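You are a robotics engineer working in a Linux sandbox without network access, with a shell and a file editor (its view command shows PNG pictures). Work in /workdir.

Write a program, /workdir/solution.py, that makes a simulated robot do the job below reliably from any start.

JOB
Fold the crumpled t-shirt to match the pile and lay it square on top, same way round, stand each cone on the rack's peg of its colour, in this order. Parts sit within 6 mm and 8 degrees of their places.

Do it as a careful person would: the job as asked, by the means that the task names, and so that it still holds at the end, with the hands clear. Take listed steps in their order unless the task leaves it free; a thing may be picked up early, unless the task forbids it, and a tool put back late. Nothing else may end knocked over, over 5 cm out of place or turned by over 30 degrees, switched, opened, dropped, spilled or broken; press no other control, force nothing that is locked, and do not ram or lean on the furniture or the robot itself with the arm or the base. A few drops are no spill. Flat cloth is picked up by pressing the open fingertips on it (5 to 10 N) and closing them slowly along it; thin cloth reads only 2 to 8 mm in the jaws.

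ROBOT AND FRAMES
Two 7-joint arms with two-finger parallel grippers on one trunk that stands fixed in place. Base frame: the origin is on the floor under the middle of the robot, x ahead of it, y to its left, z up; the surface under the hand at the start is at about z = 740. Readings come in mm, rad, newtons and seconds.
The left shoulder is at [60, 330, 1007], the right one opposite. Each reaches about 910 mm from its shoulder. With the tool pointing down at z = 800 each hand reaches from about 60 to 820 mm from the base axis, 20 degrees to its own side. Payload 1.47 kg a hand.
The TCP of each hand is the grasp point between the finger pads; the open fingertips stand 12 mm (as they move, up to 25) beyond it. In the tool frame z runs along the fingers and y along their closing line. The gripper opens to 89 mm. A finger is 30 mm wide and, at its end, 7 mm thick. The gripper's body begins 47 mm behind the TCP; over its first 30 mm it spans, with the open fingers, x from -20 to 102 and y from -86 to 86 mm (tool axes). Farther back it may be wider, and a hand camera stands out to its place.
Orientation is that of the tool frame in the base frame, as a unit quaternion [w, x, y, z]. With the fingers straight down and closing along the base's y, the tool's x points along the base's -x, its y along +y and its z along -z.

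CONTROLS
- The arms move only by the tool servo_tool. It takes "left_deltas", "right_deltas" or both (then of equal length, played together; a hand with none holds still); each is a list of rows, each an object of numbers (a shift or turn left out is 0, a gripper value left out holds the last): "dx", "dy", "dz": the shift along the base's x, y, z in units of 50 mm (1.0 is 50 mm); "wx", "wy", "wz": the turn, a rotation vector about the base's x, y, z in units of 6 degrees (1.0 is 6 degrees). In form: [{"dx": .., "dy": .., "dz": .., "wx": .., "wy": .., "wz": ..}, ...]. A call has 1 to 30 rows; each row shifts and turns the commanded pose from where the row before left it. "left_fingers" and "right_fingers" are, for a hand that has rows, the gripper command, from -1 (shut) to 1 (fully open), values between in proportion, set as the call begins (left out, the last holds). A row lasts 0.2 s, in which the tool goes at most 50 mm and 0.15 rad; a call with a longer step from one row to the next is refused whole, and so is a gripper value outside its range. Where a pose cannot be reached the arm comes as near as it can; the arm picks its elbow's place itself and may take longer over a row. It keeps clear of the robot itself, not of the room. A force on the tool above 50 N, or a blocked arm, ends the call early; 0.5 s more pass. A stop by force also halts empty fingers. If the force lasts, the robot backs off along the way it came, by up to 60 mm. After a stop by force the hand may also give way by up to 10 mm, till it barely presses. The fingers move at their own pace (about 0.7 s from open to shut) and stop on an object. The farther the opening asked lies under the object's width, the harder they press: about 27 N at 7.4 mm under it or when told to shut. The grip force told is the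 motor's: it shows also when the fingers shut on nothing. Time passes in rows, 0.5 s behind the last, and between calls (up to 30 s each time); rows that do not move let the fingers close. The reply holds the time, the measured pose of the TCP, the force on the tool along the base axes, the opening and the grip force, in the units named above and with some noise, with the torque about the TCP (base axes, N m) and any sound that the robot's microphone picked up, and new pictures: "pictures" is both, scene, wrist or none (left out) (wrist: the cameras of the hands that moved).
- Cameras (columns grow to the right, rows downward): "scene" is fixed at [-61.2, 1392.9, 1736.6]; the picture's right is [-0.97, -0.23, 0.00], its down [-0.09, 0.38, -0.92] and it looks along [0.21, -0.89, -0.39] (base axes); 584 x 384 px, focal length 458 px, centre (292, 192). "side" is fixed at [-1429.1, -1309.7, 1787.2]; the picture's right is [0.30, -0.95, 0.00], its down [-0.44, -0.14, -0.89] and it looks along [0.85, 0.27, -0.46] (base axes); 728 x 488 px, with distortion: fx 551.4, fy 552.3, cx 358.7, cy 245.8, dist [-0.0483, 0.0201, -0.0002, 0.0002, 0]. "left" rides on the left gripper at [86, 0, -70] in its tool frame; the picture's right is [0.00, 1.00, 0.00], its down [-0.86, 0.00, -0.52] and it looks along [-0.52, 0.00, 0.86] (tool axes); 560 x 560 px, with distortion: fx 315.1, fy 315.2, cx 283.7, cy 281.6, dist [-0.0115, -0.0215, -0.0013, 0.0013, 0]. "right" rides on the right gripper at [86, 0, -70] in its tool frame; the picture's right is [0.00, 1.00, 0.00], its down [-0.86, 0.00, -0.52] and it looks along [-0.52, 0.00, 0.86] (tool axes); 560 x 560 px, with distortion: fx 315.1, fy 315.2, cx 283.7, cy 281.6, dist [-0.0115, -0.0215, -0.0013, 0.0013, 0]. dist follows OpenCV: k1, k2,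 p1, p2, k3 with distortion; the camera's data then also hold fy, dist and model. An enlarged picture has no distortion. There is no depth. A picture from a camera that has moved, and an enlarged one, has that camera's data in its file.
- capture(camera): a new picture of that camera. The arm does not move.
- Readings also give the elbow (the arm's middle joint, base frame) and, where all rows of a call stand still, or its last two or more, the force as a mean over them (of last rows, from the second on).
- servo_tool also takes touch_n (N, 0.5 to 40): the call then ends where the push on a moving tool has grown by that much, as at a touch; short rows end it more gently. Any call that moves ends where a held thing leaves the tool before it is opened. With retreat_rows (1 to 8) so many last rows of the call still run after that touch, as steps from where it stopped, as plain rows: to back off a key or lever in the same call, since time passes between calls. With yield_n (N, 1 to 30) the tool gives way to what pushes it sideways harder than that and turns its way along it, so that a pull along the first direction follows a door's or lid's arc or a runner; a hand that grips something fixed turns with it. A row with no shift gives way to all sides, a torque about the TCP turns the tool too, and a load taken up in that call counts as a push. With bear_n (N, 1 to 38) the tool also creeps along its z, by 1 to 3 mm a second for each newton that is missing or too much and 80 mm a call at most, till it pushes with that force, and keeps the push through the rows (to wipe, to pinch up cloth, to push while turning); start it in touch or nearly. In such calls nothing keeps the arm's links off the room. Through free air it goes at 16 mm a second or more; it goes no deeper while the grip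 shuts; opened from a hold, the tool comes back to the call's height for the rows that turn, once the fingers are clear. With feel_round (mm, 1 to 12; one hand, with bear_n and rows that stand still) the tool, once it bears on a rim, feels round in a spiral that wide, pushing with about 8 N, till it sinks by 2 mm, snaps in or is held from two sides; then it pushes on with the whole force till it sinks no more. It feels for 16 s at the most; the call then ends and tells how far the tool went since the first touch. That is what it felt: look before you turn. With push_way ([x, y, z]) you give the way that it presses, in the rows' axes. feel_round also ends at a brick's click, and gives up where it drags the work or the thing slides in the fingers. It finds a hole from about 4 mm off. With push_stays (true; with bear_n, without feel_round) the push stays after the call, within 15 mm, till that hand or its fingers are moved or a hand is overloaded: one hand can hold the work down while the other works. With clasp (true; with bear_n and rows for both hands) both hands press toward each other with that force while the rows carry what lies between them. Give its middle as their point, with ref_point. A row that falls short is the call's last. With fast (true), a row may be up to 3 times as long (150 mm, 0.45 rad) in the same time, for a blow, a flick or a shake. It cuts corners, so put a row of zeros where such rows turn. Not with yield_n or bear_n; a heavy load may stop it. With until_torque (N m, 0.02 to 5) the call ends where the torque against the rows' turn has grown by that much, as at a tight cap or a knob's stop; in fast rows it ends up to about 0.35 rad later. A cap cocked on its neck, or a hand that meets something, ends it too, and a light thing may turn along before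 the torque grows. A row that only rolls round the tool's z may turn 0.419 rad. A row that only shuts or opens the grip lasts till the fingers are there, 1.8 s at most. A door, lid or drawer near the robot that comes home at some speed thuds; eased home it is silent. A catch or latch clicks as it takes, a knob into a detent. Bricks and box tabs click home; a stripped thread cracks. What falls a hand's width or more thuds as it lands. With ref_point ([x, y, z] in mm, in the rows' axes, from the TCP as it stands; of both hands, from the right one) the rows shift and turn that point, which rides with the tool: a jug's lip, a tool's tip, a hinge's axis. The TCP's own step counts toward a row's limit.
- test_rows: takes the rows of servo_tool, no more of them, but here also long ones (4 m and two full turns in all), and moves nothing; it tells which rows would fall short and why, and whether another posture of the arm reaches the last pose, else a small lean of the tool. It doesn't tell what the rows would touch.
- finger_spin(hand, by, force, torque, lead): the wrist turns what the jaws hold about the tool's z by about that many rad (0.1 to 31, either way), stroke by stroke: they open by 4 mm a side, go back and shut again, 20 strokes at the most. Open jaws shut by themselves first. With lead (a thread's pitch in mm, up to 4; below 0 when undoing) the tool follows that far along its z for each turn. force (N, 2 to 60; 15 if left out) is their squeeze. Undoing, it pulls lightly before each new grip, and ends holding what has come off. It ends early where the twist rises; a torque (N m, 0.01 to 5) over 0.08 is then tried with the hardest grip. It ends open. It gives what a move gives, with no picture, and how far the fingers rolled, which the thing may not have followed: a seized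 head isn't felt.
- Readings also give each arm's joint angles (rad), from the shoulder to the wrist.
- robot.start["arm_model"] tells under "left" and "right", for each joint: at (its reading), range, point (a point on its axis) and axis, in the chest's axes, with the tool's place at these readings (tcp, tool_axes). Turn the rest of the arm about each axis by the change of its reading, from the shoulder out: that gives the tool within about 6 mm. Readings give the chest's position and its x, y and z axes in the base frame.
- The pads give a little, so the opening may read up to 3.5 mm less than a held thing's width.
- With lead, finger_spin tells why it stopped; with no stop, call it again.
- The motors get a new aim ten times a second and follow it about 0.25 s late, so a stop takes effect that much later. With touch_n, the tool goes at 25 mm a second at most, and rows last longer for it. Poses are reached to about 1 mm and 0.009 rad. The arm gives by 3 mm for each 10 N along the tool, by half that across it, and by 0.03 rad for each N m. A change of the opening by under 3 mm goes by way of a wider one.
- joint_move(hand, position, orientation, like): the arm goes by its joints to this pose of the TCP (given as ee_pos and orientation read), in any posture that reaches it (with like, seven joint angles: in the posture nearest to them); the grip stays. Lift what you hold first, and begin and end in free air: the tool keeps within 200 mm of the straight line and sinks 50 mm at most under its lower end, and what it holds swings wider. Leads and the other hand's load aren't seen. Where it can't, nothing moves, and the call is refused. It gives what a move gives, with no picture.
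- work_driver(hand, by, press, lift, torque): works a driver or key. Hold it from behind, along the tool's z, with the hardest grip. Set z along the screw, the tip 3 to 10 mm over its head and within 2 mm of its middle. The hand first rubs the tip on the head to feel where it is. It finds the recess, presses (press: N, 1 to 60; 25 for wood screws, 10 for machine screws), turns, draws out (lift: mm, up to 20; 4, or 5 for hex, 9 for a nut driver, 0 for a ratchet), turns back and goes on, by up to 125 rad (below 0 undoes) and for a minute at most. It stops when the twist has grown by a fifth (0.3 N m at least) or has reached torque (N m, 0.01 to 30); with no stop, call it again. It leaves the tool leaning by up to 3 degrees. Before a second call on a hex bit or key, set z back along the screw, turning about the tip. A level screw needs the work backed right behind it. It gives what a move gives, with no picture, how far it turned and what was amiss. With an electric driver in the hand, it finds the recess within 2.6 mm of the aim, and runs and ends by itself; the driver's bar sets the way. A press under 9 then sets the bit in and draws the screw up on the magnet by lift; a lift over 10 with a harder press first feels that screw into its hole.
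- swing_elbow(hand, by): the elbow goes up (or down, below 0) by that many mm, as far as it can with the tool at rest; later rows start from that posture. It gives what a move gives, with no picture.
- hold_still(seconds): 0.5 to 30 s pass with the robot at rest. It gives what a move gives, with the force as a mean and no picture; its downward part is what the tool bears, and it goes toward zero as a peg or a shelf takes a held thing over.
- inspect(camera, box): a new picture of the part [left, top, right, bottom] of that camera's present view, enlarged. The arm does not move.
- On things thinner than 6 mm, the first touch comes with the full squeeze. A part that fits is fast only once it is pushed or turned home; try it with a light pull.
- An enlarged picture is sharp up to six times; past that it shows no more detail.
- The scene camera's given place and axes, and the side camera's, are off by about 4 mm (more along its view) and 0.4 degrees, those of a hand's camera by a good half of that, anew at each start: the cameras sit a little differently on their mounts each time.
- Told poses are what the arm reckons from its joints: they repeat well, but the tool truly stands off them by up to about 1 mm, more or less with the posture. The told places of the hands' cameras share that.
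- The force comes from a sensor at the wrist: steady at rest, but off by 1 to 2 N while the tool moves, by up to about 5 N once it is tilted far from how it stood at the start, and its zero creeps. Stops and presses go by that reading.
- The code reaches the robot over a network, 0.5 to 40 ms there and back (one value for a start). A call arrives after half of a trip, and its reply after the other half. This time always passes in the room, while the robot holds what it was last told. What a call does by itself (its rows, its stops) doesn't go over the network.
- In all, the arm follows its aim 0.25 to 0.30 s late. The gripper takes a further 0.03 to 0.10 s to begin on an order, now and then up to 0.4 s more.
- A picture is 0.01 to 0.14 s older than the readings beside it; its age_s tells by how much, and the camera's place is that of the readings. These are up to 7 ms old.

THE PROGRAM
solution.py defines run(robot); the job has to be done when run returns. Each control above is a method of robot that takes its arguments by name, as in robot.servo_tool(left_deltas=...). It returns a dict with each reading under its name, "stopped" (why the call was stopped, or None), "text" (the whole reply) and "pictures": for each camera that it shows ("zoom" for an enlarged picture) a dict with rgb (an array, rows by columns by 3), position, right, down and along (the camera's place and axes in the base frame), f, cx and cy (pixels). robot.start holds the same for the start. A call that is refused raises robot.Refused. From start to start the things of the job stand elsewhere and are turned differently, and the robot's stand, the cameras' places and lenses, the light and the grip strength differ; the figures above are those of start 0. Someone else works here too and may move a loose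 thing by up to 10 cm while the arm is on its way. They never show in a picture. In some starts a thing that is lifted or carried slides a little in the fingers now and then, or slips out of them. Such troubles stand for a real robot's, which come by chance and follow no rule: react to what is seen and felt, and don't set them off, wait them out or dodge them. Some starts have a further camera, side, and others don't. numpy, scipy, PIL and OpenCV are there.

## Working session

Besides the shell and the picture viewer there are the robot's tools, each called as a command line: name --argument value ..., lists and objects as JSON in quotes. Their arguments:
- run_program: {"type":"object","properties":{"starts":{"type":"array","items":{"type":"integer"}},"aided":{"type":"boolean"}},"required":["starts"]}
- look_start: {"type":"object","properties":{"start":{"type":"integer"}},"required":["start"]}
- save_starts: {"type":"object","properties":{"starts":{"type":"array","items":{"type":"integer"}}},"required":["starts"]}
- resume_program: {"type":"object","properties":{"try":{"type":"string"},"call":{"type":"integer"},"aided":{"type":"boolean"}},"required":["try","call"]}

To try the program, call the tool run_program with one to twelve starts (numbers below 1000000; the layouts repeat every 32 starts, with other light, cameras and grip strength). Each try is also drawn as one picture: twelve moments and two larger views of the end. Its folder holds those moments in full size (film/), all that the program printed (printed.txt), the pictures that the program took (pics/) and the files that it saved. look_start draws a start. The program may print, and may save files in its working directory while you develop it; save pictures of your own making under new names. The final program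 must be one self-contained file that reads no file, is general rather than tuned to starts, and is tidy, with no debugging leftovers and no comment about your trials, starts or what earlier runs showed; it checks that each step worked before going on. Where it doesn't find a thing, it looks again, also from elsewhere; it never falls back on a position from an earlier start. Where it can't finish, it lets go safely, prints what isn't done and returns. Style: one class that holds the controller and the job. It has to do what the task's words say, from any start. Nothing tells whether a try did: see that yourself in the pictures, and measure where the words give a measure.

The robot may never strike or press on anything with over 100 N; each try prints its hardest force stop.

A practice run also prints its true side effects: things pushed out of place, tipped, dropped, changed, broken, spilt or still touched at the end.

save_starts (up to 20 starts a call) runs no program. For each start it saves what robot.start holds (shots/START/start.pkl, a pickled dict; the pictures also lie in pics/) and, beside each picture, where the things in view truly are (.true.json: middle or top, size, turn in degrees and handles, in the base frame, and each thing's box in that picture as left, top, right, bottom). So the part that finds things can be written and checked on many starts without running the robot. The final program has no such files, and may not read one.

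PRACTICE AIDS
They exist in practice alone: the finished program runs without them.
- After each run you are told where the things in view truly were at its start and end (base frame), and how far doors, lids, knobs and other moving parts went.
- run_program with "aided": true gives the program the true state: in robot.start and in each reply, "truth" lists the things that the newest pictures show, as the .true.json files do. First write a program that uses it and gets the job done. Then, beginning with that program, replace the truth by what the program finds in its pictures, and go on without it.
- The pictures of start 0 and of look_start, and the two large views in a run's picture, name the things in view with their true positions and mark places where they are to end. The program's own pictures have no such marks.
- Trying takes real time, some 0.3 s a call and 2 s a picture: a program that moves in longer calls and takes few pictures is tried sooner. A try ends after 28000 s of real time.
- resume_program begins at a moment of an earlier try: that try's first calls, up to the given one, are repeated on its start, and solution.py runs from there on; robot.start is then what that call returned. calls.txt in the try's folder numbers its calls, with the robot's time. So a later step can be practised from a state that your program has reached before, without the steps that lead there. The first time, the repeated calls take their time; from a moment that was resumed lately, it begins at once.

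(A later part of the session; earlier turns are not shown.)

View /workdir/dev/v.jpg

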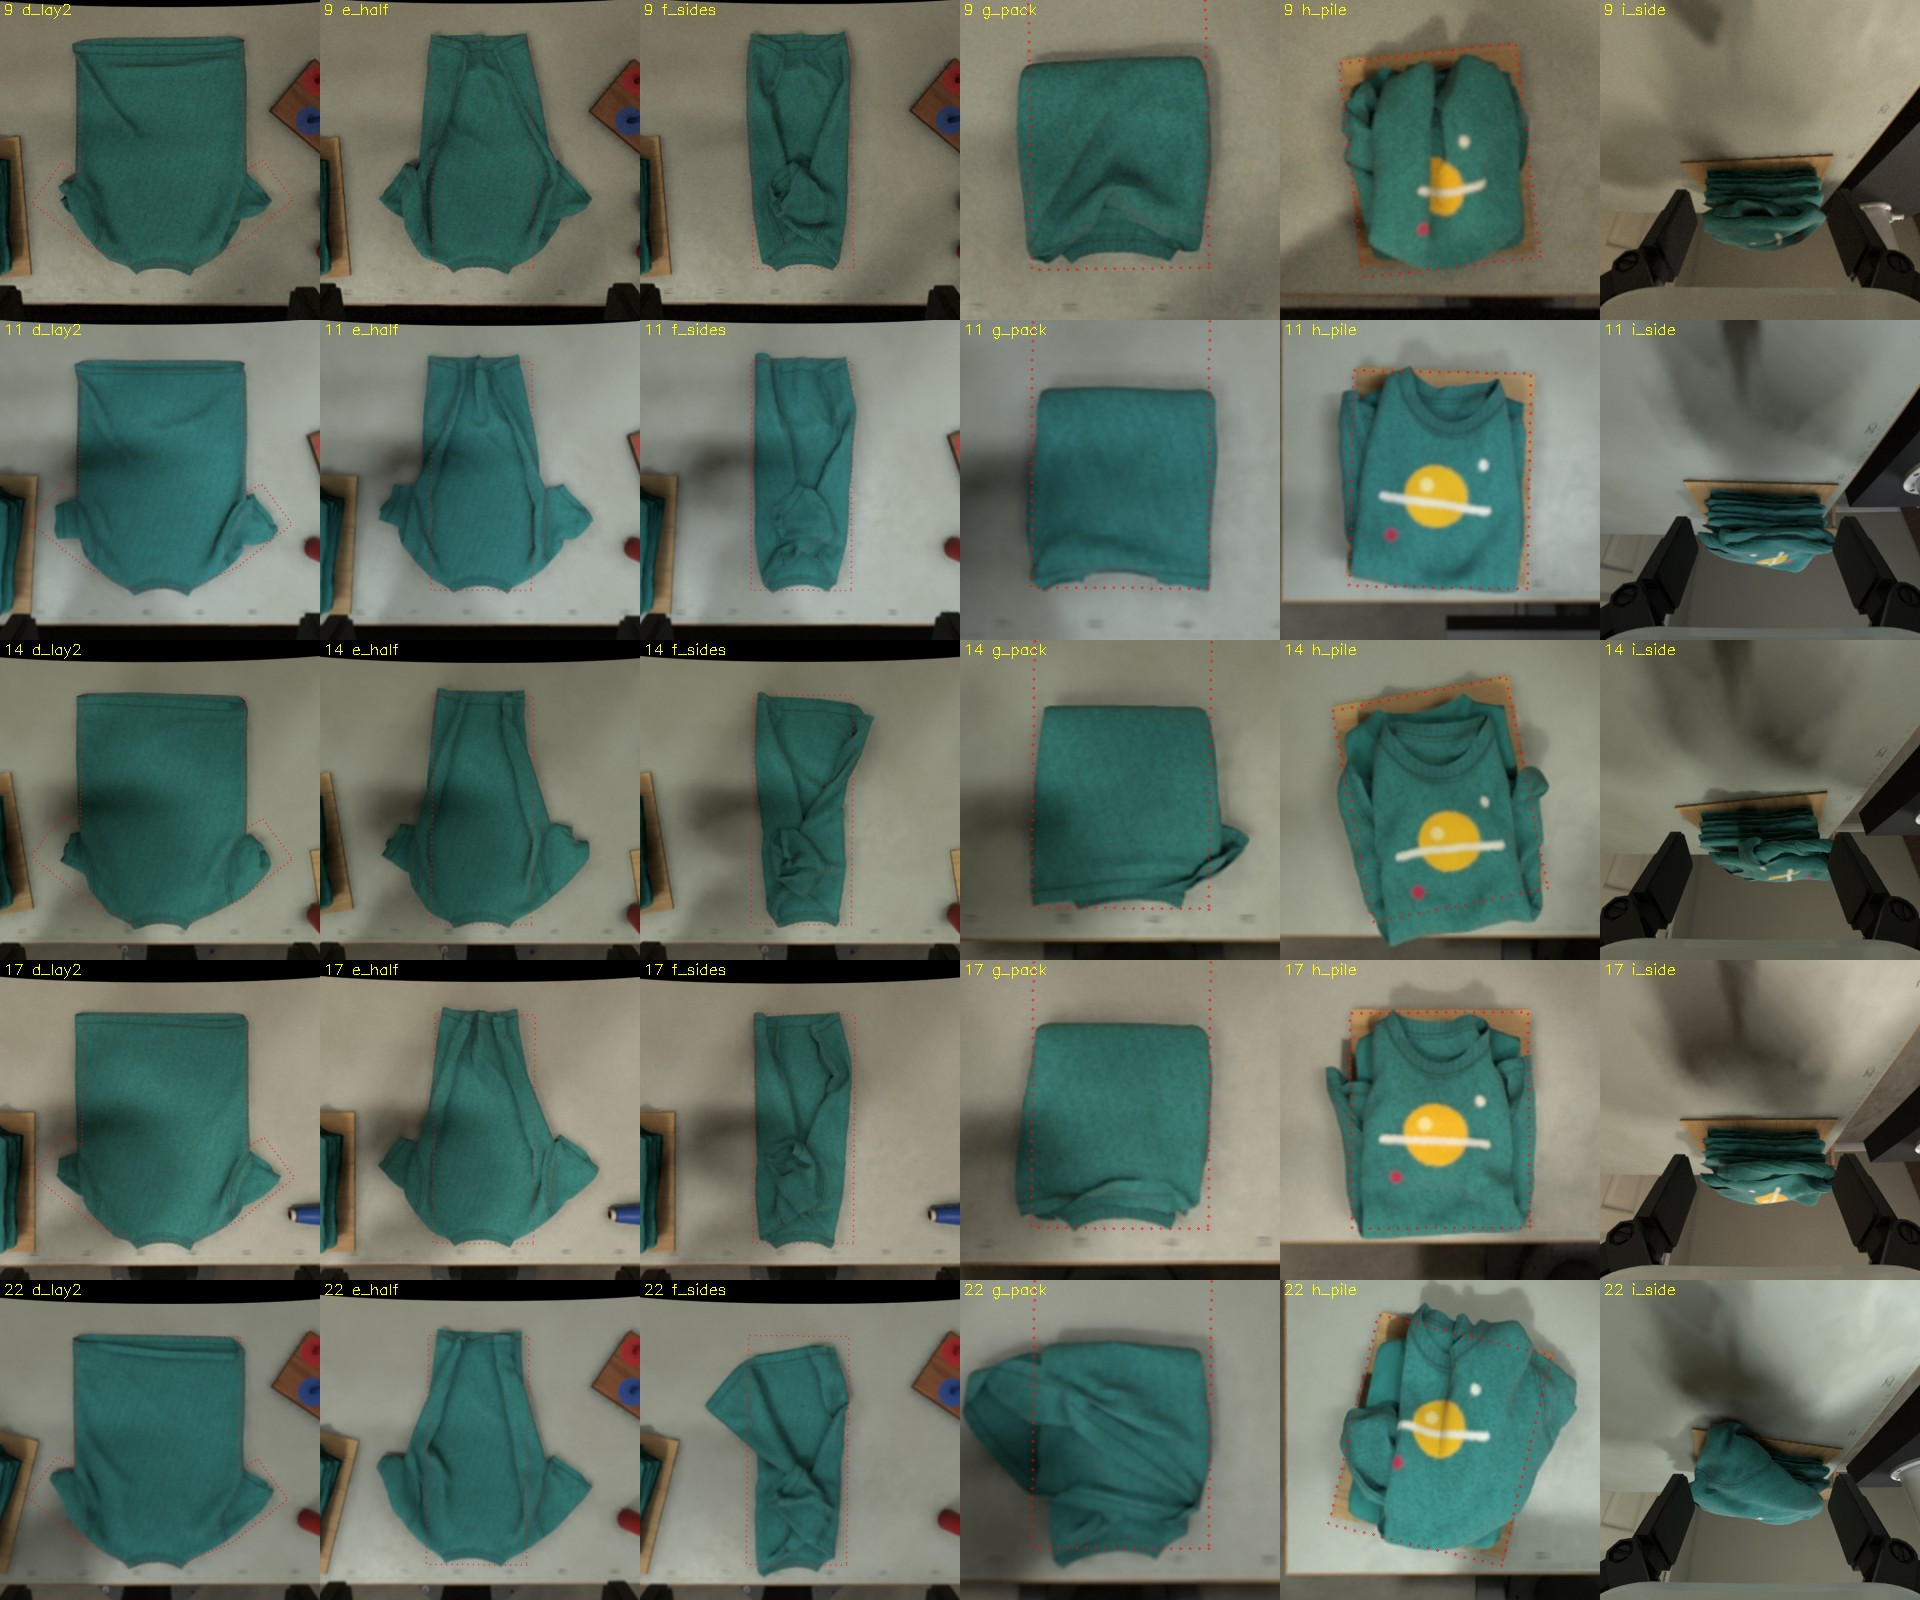

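```bash
cd /workdir; wc -l src/* exp/*; cat src/10_base.py
```

```text
  220 src/10_base.py
   48 src/20_cam.py
  119 src/30_cloth_vision.py
  252 src/40_cloth.py
   33 exp/common.py
   26 exp/dbg.py
   24 exp/e1.py
   50 exp/e2.py
   68 exp/e3.py
   57 exp/e4.py
   22 exp/e5.py
   31 exp/e6.py
   43 exp/e7.py
  993 total
import itertools
import math

import cv2
import numpy as np
from scipy import ndimage, optimize, spatial
from scipy.spatial.transform import Rotation

HANDS = ("left", "right")
SIDE = {"left": 1.0, "right": -1.0}
SHOULDER = {"left": np.array([60.0, 330.0, 1007.0]), "right": np.array([60.0, -330.0, 1007.0])}
TOOL_DOWN = np.diag([-1.0, 1.0, -1.0])
FULL_OPEN = 89.0
TABLE = 740.0
OTHER = {"left": "right", "right": "left"}
PARKED = {hand: np.array([300.0, side * 620.0, 1100.0, side * (math.pi + 0.6), 0.0, 0.0]) for hand, side in SIDE.items()}

PILE_TOP = TABLE + 68.0
PILE_SIZE = np.array([229.0, 189.0])
HALF_SHIRT = np.array([[6, 0], [0, 54], [9.5, 62], [44, 143], [125, 245], [200, 188], [180, 154], [429, 153]])
SHIRT = np.vstack([HALF_SHIRT, HALF_SHIRT[::-1] * [1, -1]])
SHIRT_LENGTH, SHIRT_WIDTH = 429.0, 306.0
PINCH = 24.0


def unit(v):
    v = np.asarray(v, float)
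    return v / max(np.linalg.norm(v), 1e-9)


def heading(angle):
    return np.array([math.cos(angle), math.sin(angle)])


def bearing(v):
    return math.atan2(v[1], v[0])


def wrap(angle):
    return (angle + math.pi) % (2 * math.pi) - math.pi


def tip_length(opening):
    """How far the fingertips stand beyond the TCP at this opening."""
    return math.sqrt(55.0 ** 2 - (opening / 2 - 9.0) ** 2) - 30.0


def tool_axes(pose):
    """A pose is x, y, z, the yaw of the tool and the lean of its fingers toward x and y."""
    lean = Rotation.from_rotvec([pose[5], -pose[4], 0.0])
    return (lean * Rotation.from_rotvec([0.0, 0.0, pose[3]])).as_matrix() @ TOOL_DOWN


def tip_pose(point, yaw, lean=(0.0, 0.0), opening=0.0):
    """The pose that puts the middle between the fingertips at a point."""
    pose = np.array([*point, yaw, *lean], float)
    pose[:3] -= tool_axes(pose)[:, 2] * tip_length(opening)
    return pose


def stretch_of(hand, pose):
    """How far from the shoulder the arm's wrist joint stands at this pose."""
    along = tool_axes(pose)[:, 2]
    wrist = pose[:3] - along * 247.0 - SHOULDER[hand]
    ahead = wrist @ along
    return math.hypot(ahead, np.linalg.norm(wrist - ahead * along) - 76.0)


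def reaches(hand, pose):
    return 160.0 < stretch_of(hand, pose) < 634.0


def free_yaw(hand, point):
    """The yaw from which the wrist can turn equally far either way."""
    return bearing(np.subtract(point[:2], SHOULDER[hand][:2])) + SIDE[hand] * math.pi


def reach_pose(hand, point, yaw, lean=(0.0, 0.0), opening=0.0):
    """The pose with the fingertips at a point, leaning outward or inward as far as the reach asks."""
    outward = unit(np.subtract(point[:2], SHOULDER[hand][:2]))
    if stretch_of(hand, tip_pose(point, yaw, lean, opening)) < 400.0:
        outward = -outward
    for extra in np.arange(0.0, 1.3, 0.03):
        pose = tip_pose(point, yaw, lean + outward * extra, opening)
        if reaches(hand, pose):
            break
    return pose


def resting(pose, opening):
    """The pose raised so that the lowest corner of the fingertips takes the place of their middle."""
    axes = tool_axes(pose)
    return shifted(pose, dz=abs(axes[2, 0]) * 12.0 + abs(axes[2, 1]) * (opening / 2 + 5.0))


def across(v):
    return np.array([-v[1], v[0]])


def resampled(points, step):
    """Points at even steps along a closed polygon."""
    points = np.vstack([points, points[:1]])
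    run = np.r_[0, np.cumsum(np.linalg.norm(np.diff(points, axis=0), axis=1))]
    marks = np.arange(0, run[-1], step)
    return np.stack([np.interp(marks, run, points[:, k]) for k in (0, 1)], 1)


def shifted(pose, dx=0.0, dy=0.0, dz=0.0):
    return pose + np.array([dx, dy, dz, 0.0, 0.0, 0.0])


class Trouble(Exception):
    """A step did not work."""


class Job:
    def __init__(self, robot):
        self.robot = robot
        self.state = dict(robot.start)

    # ---- motion ----

    def call(self, control, **arguments):
        reply = getattr(self.robot, control)(**arguments)
        self.state.update(reply)
        return reply

    def axes(self, hand):
        w, x, y, z = self.state[hand + "_orientation"]
        return Rotation.from_quat([x, y, z, w]).as_matrix()

    def opening(self, hand):
        return float(self.state[hand + "_gripper_width"])

    def pose(self, hand):
        axes = self.axes(hand)
        along = axes[:, 2]
        lean = unit(along[:2]) * math.atan2(np.linalg.norm(along[:2]), -along[2])
        upright = Rotation.from_rotvec([lean[1], -lean[0], 0.0]).as_matrix().T @ axes
        yaw = bearing(-upright[:, 0])
        position = np.array(self.state[hand + "_ee_pos"], float)
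        expected = bearing(position - SHOULDER[hand]) + SIDE[hand] * (self.state[hand + "_joint angles"][6] + math.pi)
        return np.array([*position, expected + wrap(yaw - expected), *lean])

    def tip(self, hand):
        return self.pose(hand)[:3] + self.axes(hand)[:, 2] * tip_length(self.opening(hand))

    def rows(self, paths, speed, turn=0.13):
        """Rows that take each hand through its poses, all hands passing their n-th poses together."""
        last = {hand: self.pose(hand) for hand in paths}
        rows = {hand: [] for hand in paths}
        for leg in zip(*paths.values()):
            count = 1
            for hand, goal in zip(paths, leg):
                change = goal - last[hand]
                angle = abs(change[3]) + np.linalg.norm(change[4:])
                count = max(count, math.ceil(np.linalg.norm(change[:3]) / (0.2 * speed)), math.ceil(angle / turn))
            for hand, goal in zip(paths, leg):
                poses = np.linspace(last[hand], goal, count + 1)
                for a, b in zip(poses, poses[1:]):
                    spin = Rotation.from_matrix(tool_axes(b) @ tool_axes(a).T).as_rotvec(degrees=True) / 6.0
                    values = [*(b[:3] - a[:3]) / 50.0, *spin]
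                    rows[hand].append(dict(zip(("dx", "dy", "dz", "wx", "wy", "wz"), map(float, values))))
                last[hand] = np.array(goal, float)
        return rows

    def move(self, paths, speed=240.0, fingers=None, rest=0, pictures="none", **options):
        paths = {hand: np.atleast_2d(path) for hand, path in paths.items()}
        rows = self.rows(paths, speed, 0.4 if options.get("fast") else 0.14)
        rows = {hand: own + [{"dx": 0.0}] * rest for hand, own in rows.items()}
        count = len(next(iter(rows.values())))
        for first in range(0, count, 30):
            arguments = {hand + "_deltas": own[first:first + 30] for hand, own in rows.items()}
            for hand, opening in (fingers or {}).items():
                arguments[hand + "_fingers"] = float(np.clip(2 * opening / FULL_OPEN - 1, -1, 1))
            reply = self.call("servo_tool", pictures=pictures if first + 30 >= count else "none", **arguments, **options)
            if reply["stopped"]:
                break
        return reply

    def grip(self, fingers, rows=1, **options):
        arguments = {hand + "_deltas": [{"dx": 0.0}] * rows for hand in fingers}
        for hand, opening in fingers.items():
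            arguments[hand + "_fingers"] = float(np.clip(2 * opening / FULL_OPEN - 1, -1, 1))
        return self.call("servo_tool", **arguments, **options)


    def lift_clear(self, *hands, height=TABLE + 170.0):
        """Raises low hands straight up, above everything that stands on the table."""
        low = {hand: self.pose(hand) for hand in hands if self.pose(hand)[2] < height - 15}
        if low:
            self.move({hand: reach_pose(hand, [*self.tip(hand)[:2], height - 20], pose[3], pose[4:], self.opening(hand))
                       for hand, pose in low.items()})

    def travel(self, poses, **options):
        """Takes hands through the air to these poses; a hand that has none gets out of the way."""
        self.lift_clear(*HANDS)
        idle = {hand: PARKED[hand] for hand in HANDS
                if hand not in poses and np.linalg.norm(self.pose(hand)[:3] - PARKED[hand][:3]) > 30}
        for hand in idle:
            if SIDE[hand] * (self.pose(hand)[1] - poses[OTHER[hand]][1]) < 150:
                self.move({hand: idle[hand]}, 450.0, fast=True)
        poses = {**idle, **poses}
        reply = self.move(poses, 450.0, fast=True, **options)
        for hand, pose in poses.items():
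            angles = self.state[hand + "_joint angles"]
            if abs(angles[2]) > 1.1 or np.linalg.norm(self.pose(hand)[:3] - pose[:3]) > 15:
                self.unwind(hand, pose)
        return reply

    def unwind(self, hand, pose):
        """Brings an arm to a pose in free air with its elbow up."""
        azimuth = bearing(pose[:2] - SHOULDER[hand][:2])
        like = [-SIDE[hand] * azimuth, 0.0, 0.0, 1.6, 0.0, 1.4, SIDE[hand] * (pose[3] - azimuth) - math.pi]
        x, y, z, w = Rotation.from_matrix(tool_axes(pose)).as_quat()
        try:
            self.call("joint_move", hand=hand, position=pose[:3].tolist(), orientation=[w, x, y, z], like=like)
        except self.robot.Refused:
            self.call("swing_elbow", hand=hand, by=150.0)
            self.move({hand: pose})
```

```bash
cd /workdir; cat src/20_cam.py src/30_cloth_vision.py
```

```text
    # ---- cameras ----

    @staticmethod
    def project(picture, points):
        """The pixels at which a picture shows points of the base frame."""
        ray = np.asarray(points, float) - picture["position"]
        depth = np.maximum(ray @ picture["along"], 1e-3)
        x, y = ray @ picture["right"] / depth, ray @ picture["down"] / depth
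        if "dist" in picture:
            k1, k2, p1, p2, k3 = picture["dist"]
            r2 = np.minimum(x * x + y * y, 2.2)
            gain = 1 + r2 * (k1 + r2 * (k2 + r2 * k3))
            x, y = (x * gain + 2 * p1 * x * y + p2 * (r2 + 2 * x * x),
                    y * gain + 2 * p2 * x * y + p1 * (r2 + 2 * y * y))
        return np.stack([picture["cx"] + picture["f"] * x - 0.5,
                         picture["cy"] + picture.get("fy", picture["f"]) * y - 0.5], -1)

    @staticmethod
    def rays(picture, pixels):
        """The directions in the base frame in which pixels look."""
        pixels = np.asarray(pixels, float)
        flat = pixels.reshape(-1, 1, 2) + 0.5
        lens = np.array([[picture["f"], 0, picture["cx"]], [0, picture.get("fy", picture["f"]), picture["cy"]], [0, 0, 1]])
        xy = cv2.undistortPoints(flat, lens, np.asarray(picture.get("dist", np.zeros(5)), float)).reshape(pixels.shape)
        rays = xy[..., :1] * picture["right"] + xy[..., 1:] * picture["down"] + picture["along"]
        return rays / np.linalg.norm(rays, axis=-1, keepdims=True)

    def on_plane(self, picture, pixels, z):
        rays = self.rays(picture, pixels)
        return picture["position"] + rays * ((z - picture["position"][2]) / rays[..., 2:])

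    def top_view(self, picture, centre, half, z, step=1.0):
        """The picture laid on a level plane, rows running along x and columns along y."""
        offsets = np.arange(-half, half, step)
        x, y = np.meshgrid(centre[0] + offsets, centre[1] + offsets, indexing="ij")
        pixels = self.project(picture, np.dstack([x, y, np.full_like(x, z)])).astype(np.float32)
        return cv2.remap(picture["rgb"], pixels[..., 0], pixels[..., 1], cv2.INTER_LINEAR)


    def look_at(self, spot, height=1190.0, hand=None):
        """A picture from above a spot, by the hand that gets there best."""
        hand = hand or ("left" if spot[1] > 0 else "right")
        yaw = SIDE[hand] * math.pi
        pose = np.array([min(spot[0] - 64.0, self.edge + 420.0), spot[1], height, yaw, 0.27, 0.0])
        while stretch_of(hand, pose) > 630.0:
            pose[:2] += unit(SHOULDER[hand][:2] - pose[:2]) * 10
        self.travel({hand: pose}, fingers={hand: FULL_OPEN})
        return self.call("capture", camera=hand)["pictures"][hand]

    # ---- seeing cloth ----

    @staticmethod
    def teal(rgb):
        red, green, blue = cv2.split(cv2.GaussianBlur(rgb.astype(np.float32), (0, 0), 0.9))
        cool = (green + blue) / 2
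        return ((cool - red) / (cool + red + 10) > 0.17) & (abs(green - blue) < 0.3 * cool + 3) & (cool > 22)

    @staticmethod
    def yellow(rgb):
        red, green, blue = cv2.split(cv2.GaussianBlur(rgb.astype(np.float32), (0, 0), 0.9))
        return (blue < 0.45 * green) & (green > 0.6 * red) & (green < 1.05 * red) & (red > 60)

    @staticmethod
    def blobs(mask, least):
        """The connected parts of a mask with their holes filled, the largest first."""
        count, labels, stats, _ = cv2.connectedComponentsWithStats(mask.astype(np.uint8), connectivity=4)
        order = 1 + np.argsort(-stats[1:, cv2.CC_STAT_AREA])
        return [ndimage.binary_fill_holes(labels == k) for k in order if stats[k, cv2.CC_STAT_AREA] >= least]

    @staticmethod
    def corners(outline, reach=11, least=0.6):
        """The indices at which an outline, one point a millimetre and anticlockwise, turns sharply outward."""
        before = outline - np.roll(outline, reach, 0)
        after = np.roll(outline, -reach, 0) - outline
        turn = np.arctan2(before[:, 0] * after[:, 1] - before[:, 1] * after[:, 0], (before * after).sum(1))
        turn = ndimage.gaussian_filter1d(turn, 1.0, mode="wrap")
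        return np.flatnonzero((turn > least) & (turn == ndimage.maximum_filter1d(turn, 2 * reach + 1, mode="wrap")))

    @staticmethod
    def outline(mask, origin):
        """The outline of a top view's mask in the base frame, one point a millimetre and anticlockwise."""
        contours = cv2.findContours(mask.astype(np.uint8), cv2.RETR_EXTERNAL, cv2.CHAIN_APPROX_NONE)[0]
        points = max(contours, key=cv2.contourArea)[:, 0, ::-1].astype(np.float32)
        if cv2.contourArea(points, True) < 0:
            points = points[::-1]
        points = ndimage.gaussian_filter1d(points.astype(float), 1.0, axis=0, mode="wrap")
        return resampled(points, 1.0) + origin

    def straight_sides(self, outline, shortest, longest, bow=0.07):
        """The pairs of corners, in anticlockwise order, that a straight stretch of such a length joins."""
        found = []
        for a, b in itertools.permutations(self.corners(outline), 2):
            length = np.linalg.norm(outline[b] - outline[a])
            stretch = np.roll(outline, -a, 0)[:(b - a) % len(outline)] - outline[a]
            if shortest < length < longest and len(stretch) < 1.15 * length:
                if abs(stretch @ across(unit(outline[b] - outline[a]))).max() < bow * length:
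                    found.append((outline[a], outline[b]))
        return found

    def pile_in(self, picture, near):
        """The middle of the pile's top shirt and the way its collar points, or None."""
        top = self.top_view(picture, near, 420, PILE_TOP)
        printed = self.yellow(top)
        for blob in self.blobs(self.teal(top) | printed, 20000):
            if (blob & printed).sum() > 900:
                points = self.outline(blob, near - 420)
                centre, size, angle = cv2.minAreaRect(points.astype(np.float32))
                way = heading(math.radians(angle + (90 if size[0] < size[1] else 0)))
                motif = np.argwhere(blob & printed).mean(0) + near - 420
                if abs(sorted(size) - PILE_SIZE[::-1]).max() < 60:
                    return np.array(centre), way * np.sign((centre - motif) @ way)
        return None

    def front_edge(self, picture, y):
        """The x of the table's front edge beside the line through this y."""
        middle = np.array([picture["position"][0] - 150.0, y])
        grey = self.top_view(picture, middle, 250, TABLE).astype(float).sum(2)
        rows = np.median(grey[:, 210:290], axis=1)
        rise = np.log(rows[6:330] + 30) - np.log(rows[:324] + 30)
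        return middle[0] - 249 + np.flatnonzero(rise >= min(0.22, rise.max())).max()

    def pile_box(self, margin):
        centre, way = self.pile
        half = PILE_SIZE / 2 + margin
        return np.array([[*(centre + a * half[0] * way + b * half[1] * across(way)), z]
                         for a in (-1, 1) for b in (-1, 1) for z in (TABLE + 8, PILE_TOP)])

    def shirt_in(self, picture, z=TABLE + 3):
        """The outline of the loose shirt on the table, or None."""
        rgb = picture["rgb"].copy()
        hull = cv2.convexHull(self.project(picture, self.pile_box(10.0)).clip(-3000, 3000).astype(np.int32))
        cv2.fillConvexPoly(rgb, hull, (0, 0, 0))
        middle = np.array([self.edge + 380.0, picture["position"][1]])
        top = self.top_view({**picture, "rgb": rgb}, middle, 480, z)
        found = self.blobs(self.teal(top), 9000)
        return self.outline(found[0], middle - 480) if found else None

    def find_shirt(self, near):
        """The outline of the loose shirt, seen from about above it; it is looked for elsewhere if need be."""
        spots = [np.array(near, float)] + [np.array([self.edge + 380.0, self.pile[0][1] - dy]) for dy in (300, 0, 600)]
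        for spot in spots:
            outline = self.shirt_in(self.look_at(spot))
            if outline is not None:
                middle = (outline.min(0) + outline.max(0)) / 2
                if np.linalg.norm(middle - spot) > 130:
                    better = self.shirt_in(self.look_at(middle))
                    return outline if better is None else better
                return outline
        raise Trouble("the shirt is nowhere to be seen")

    @staticmethod
    def fit_shirt(outline, origin, angle):
        """Lays the flat shirt's pattern on an outline: the middle of its collar and the way to its hem."""
        pattern = resampled(SHIRT, 6.0)
        pattern = pattern[abs(pattern[:, 1]) < 158]
        tree = spatial.cKDTree(outline)

        def gaps(guess):
            way = heading(guess[2] / 200)
            return tree.query(guess[:2] + pattern @ np.array([way, across(way)]))[0]

        guess = np.array([*origin, angle * 200])
        for scale in (20.0, 4.0):
            guess = optimize.minimize(lambda g: np.log1p((gaps(g) / scale) ** 2).sum(), guess, method="Nelder-Mead",
                                      options={"initial_simplex": guess + np.vstack([np.zeros(3), np.eye(3) * scale]),
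                                               "xatol": 0.3, "fatol": 0.3}).x
        return guess[:2], heading(guess[2] / 200)
```

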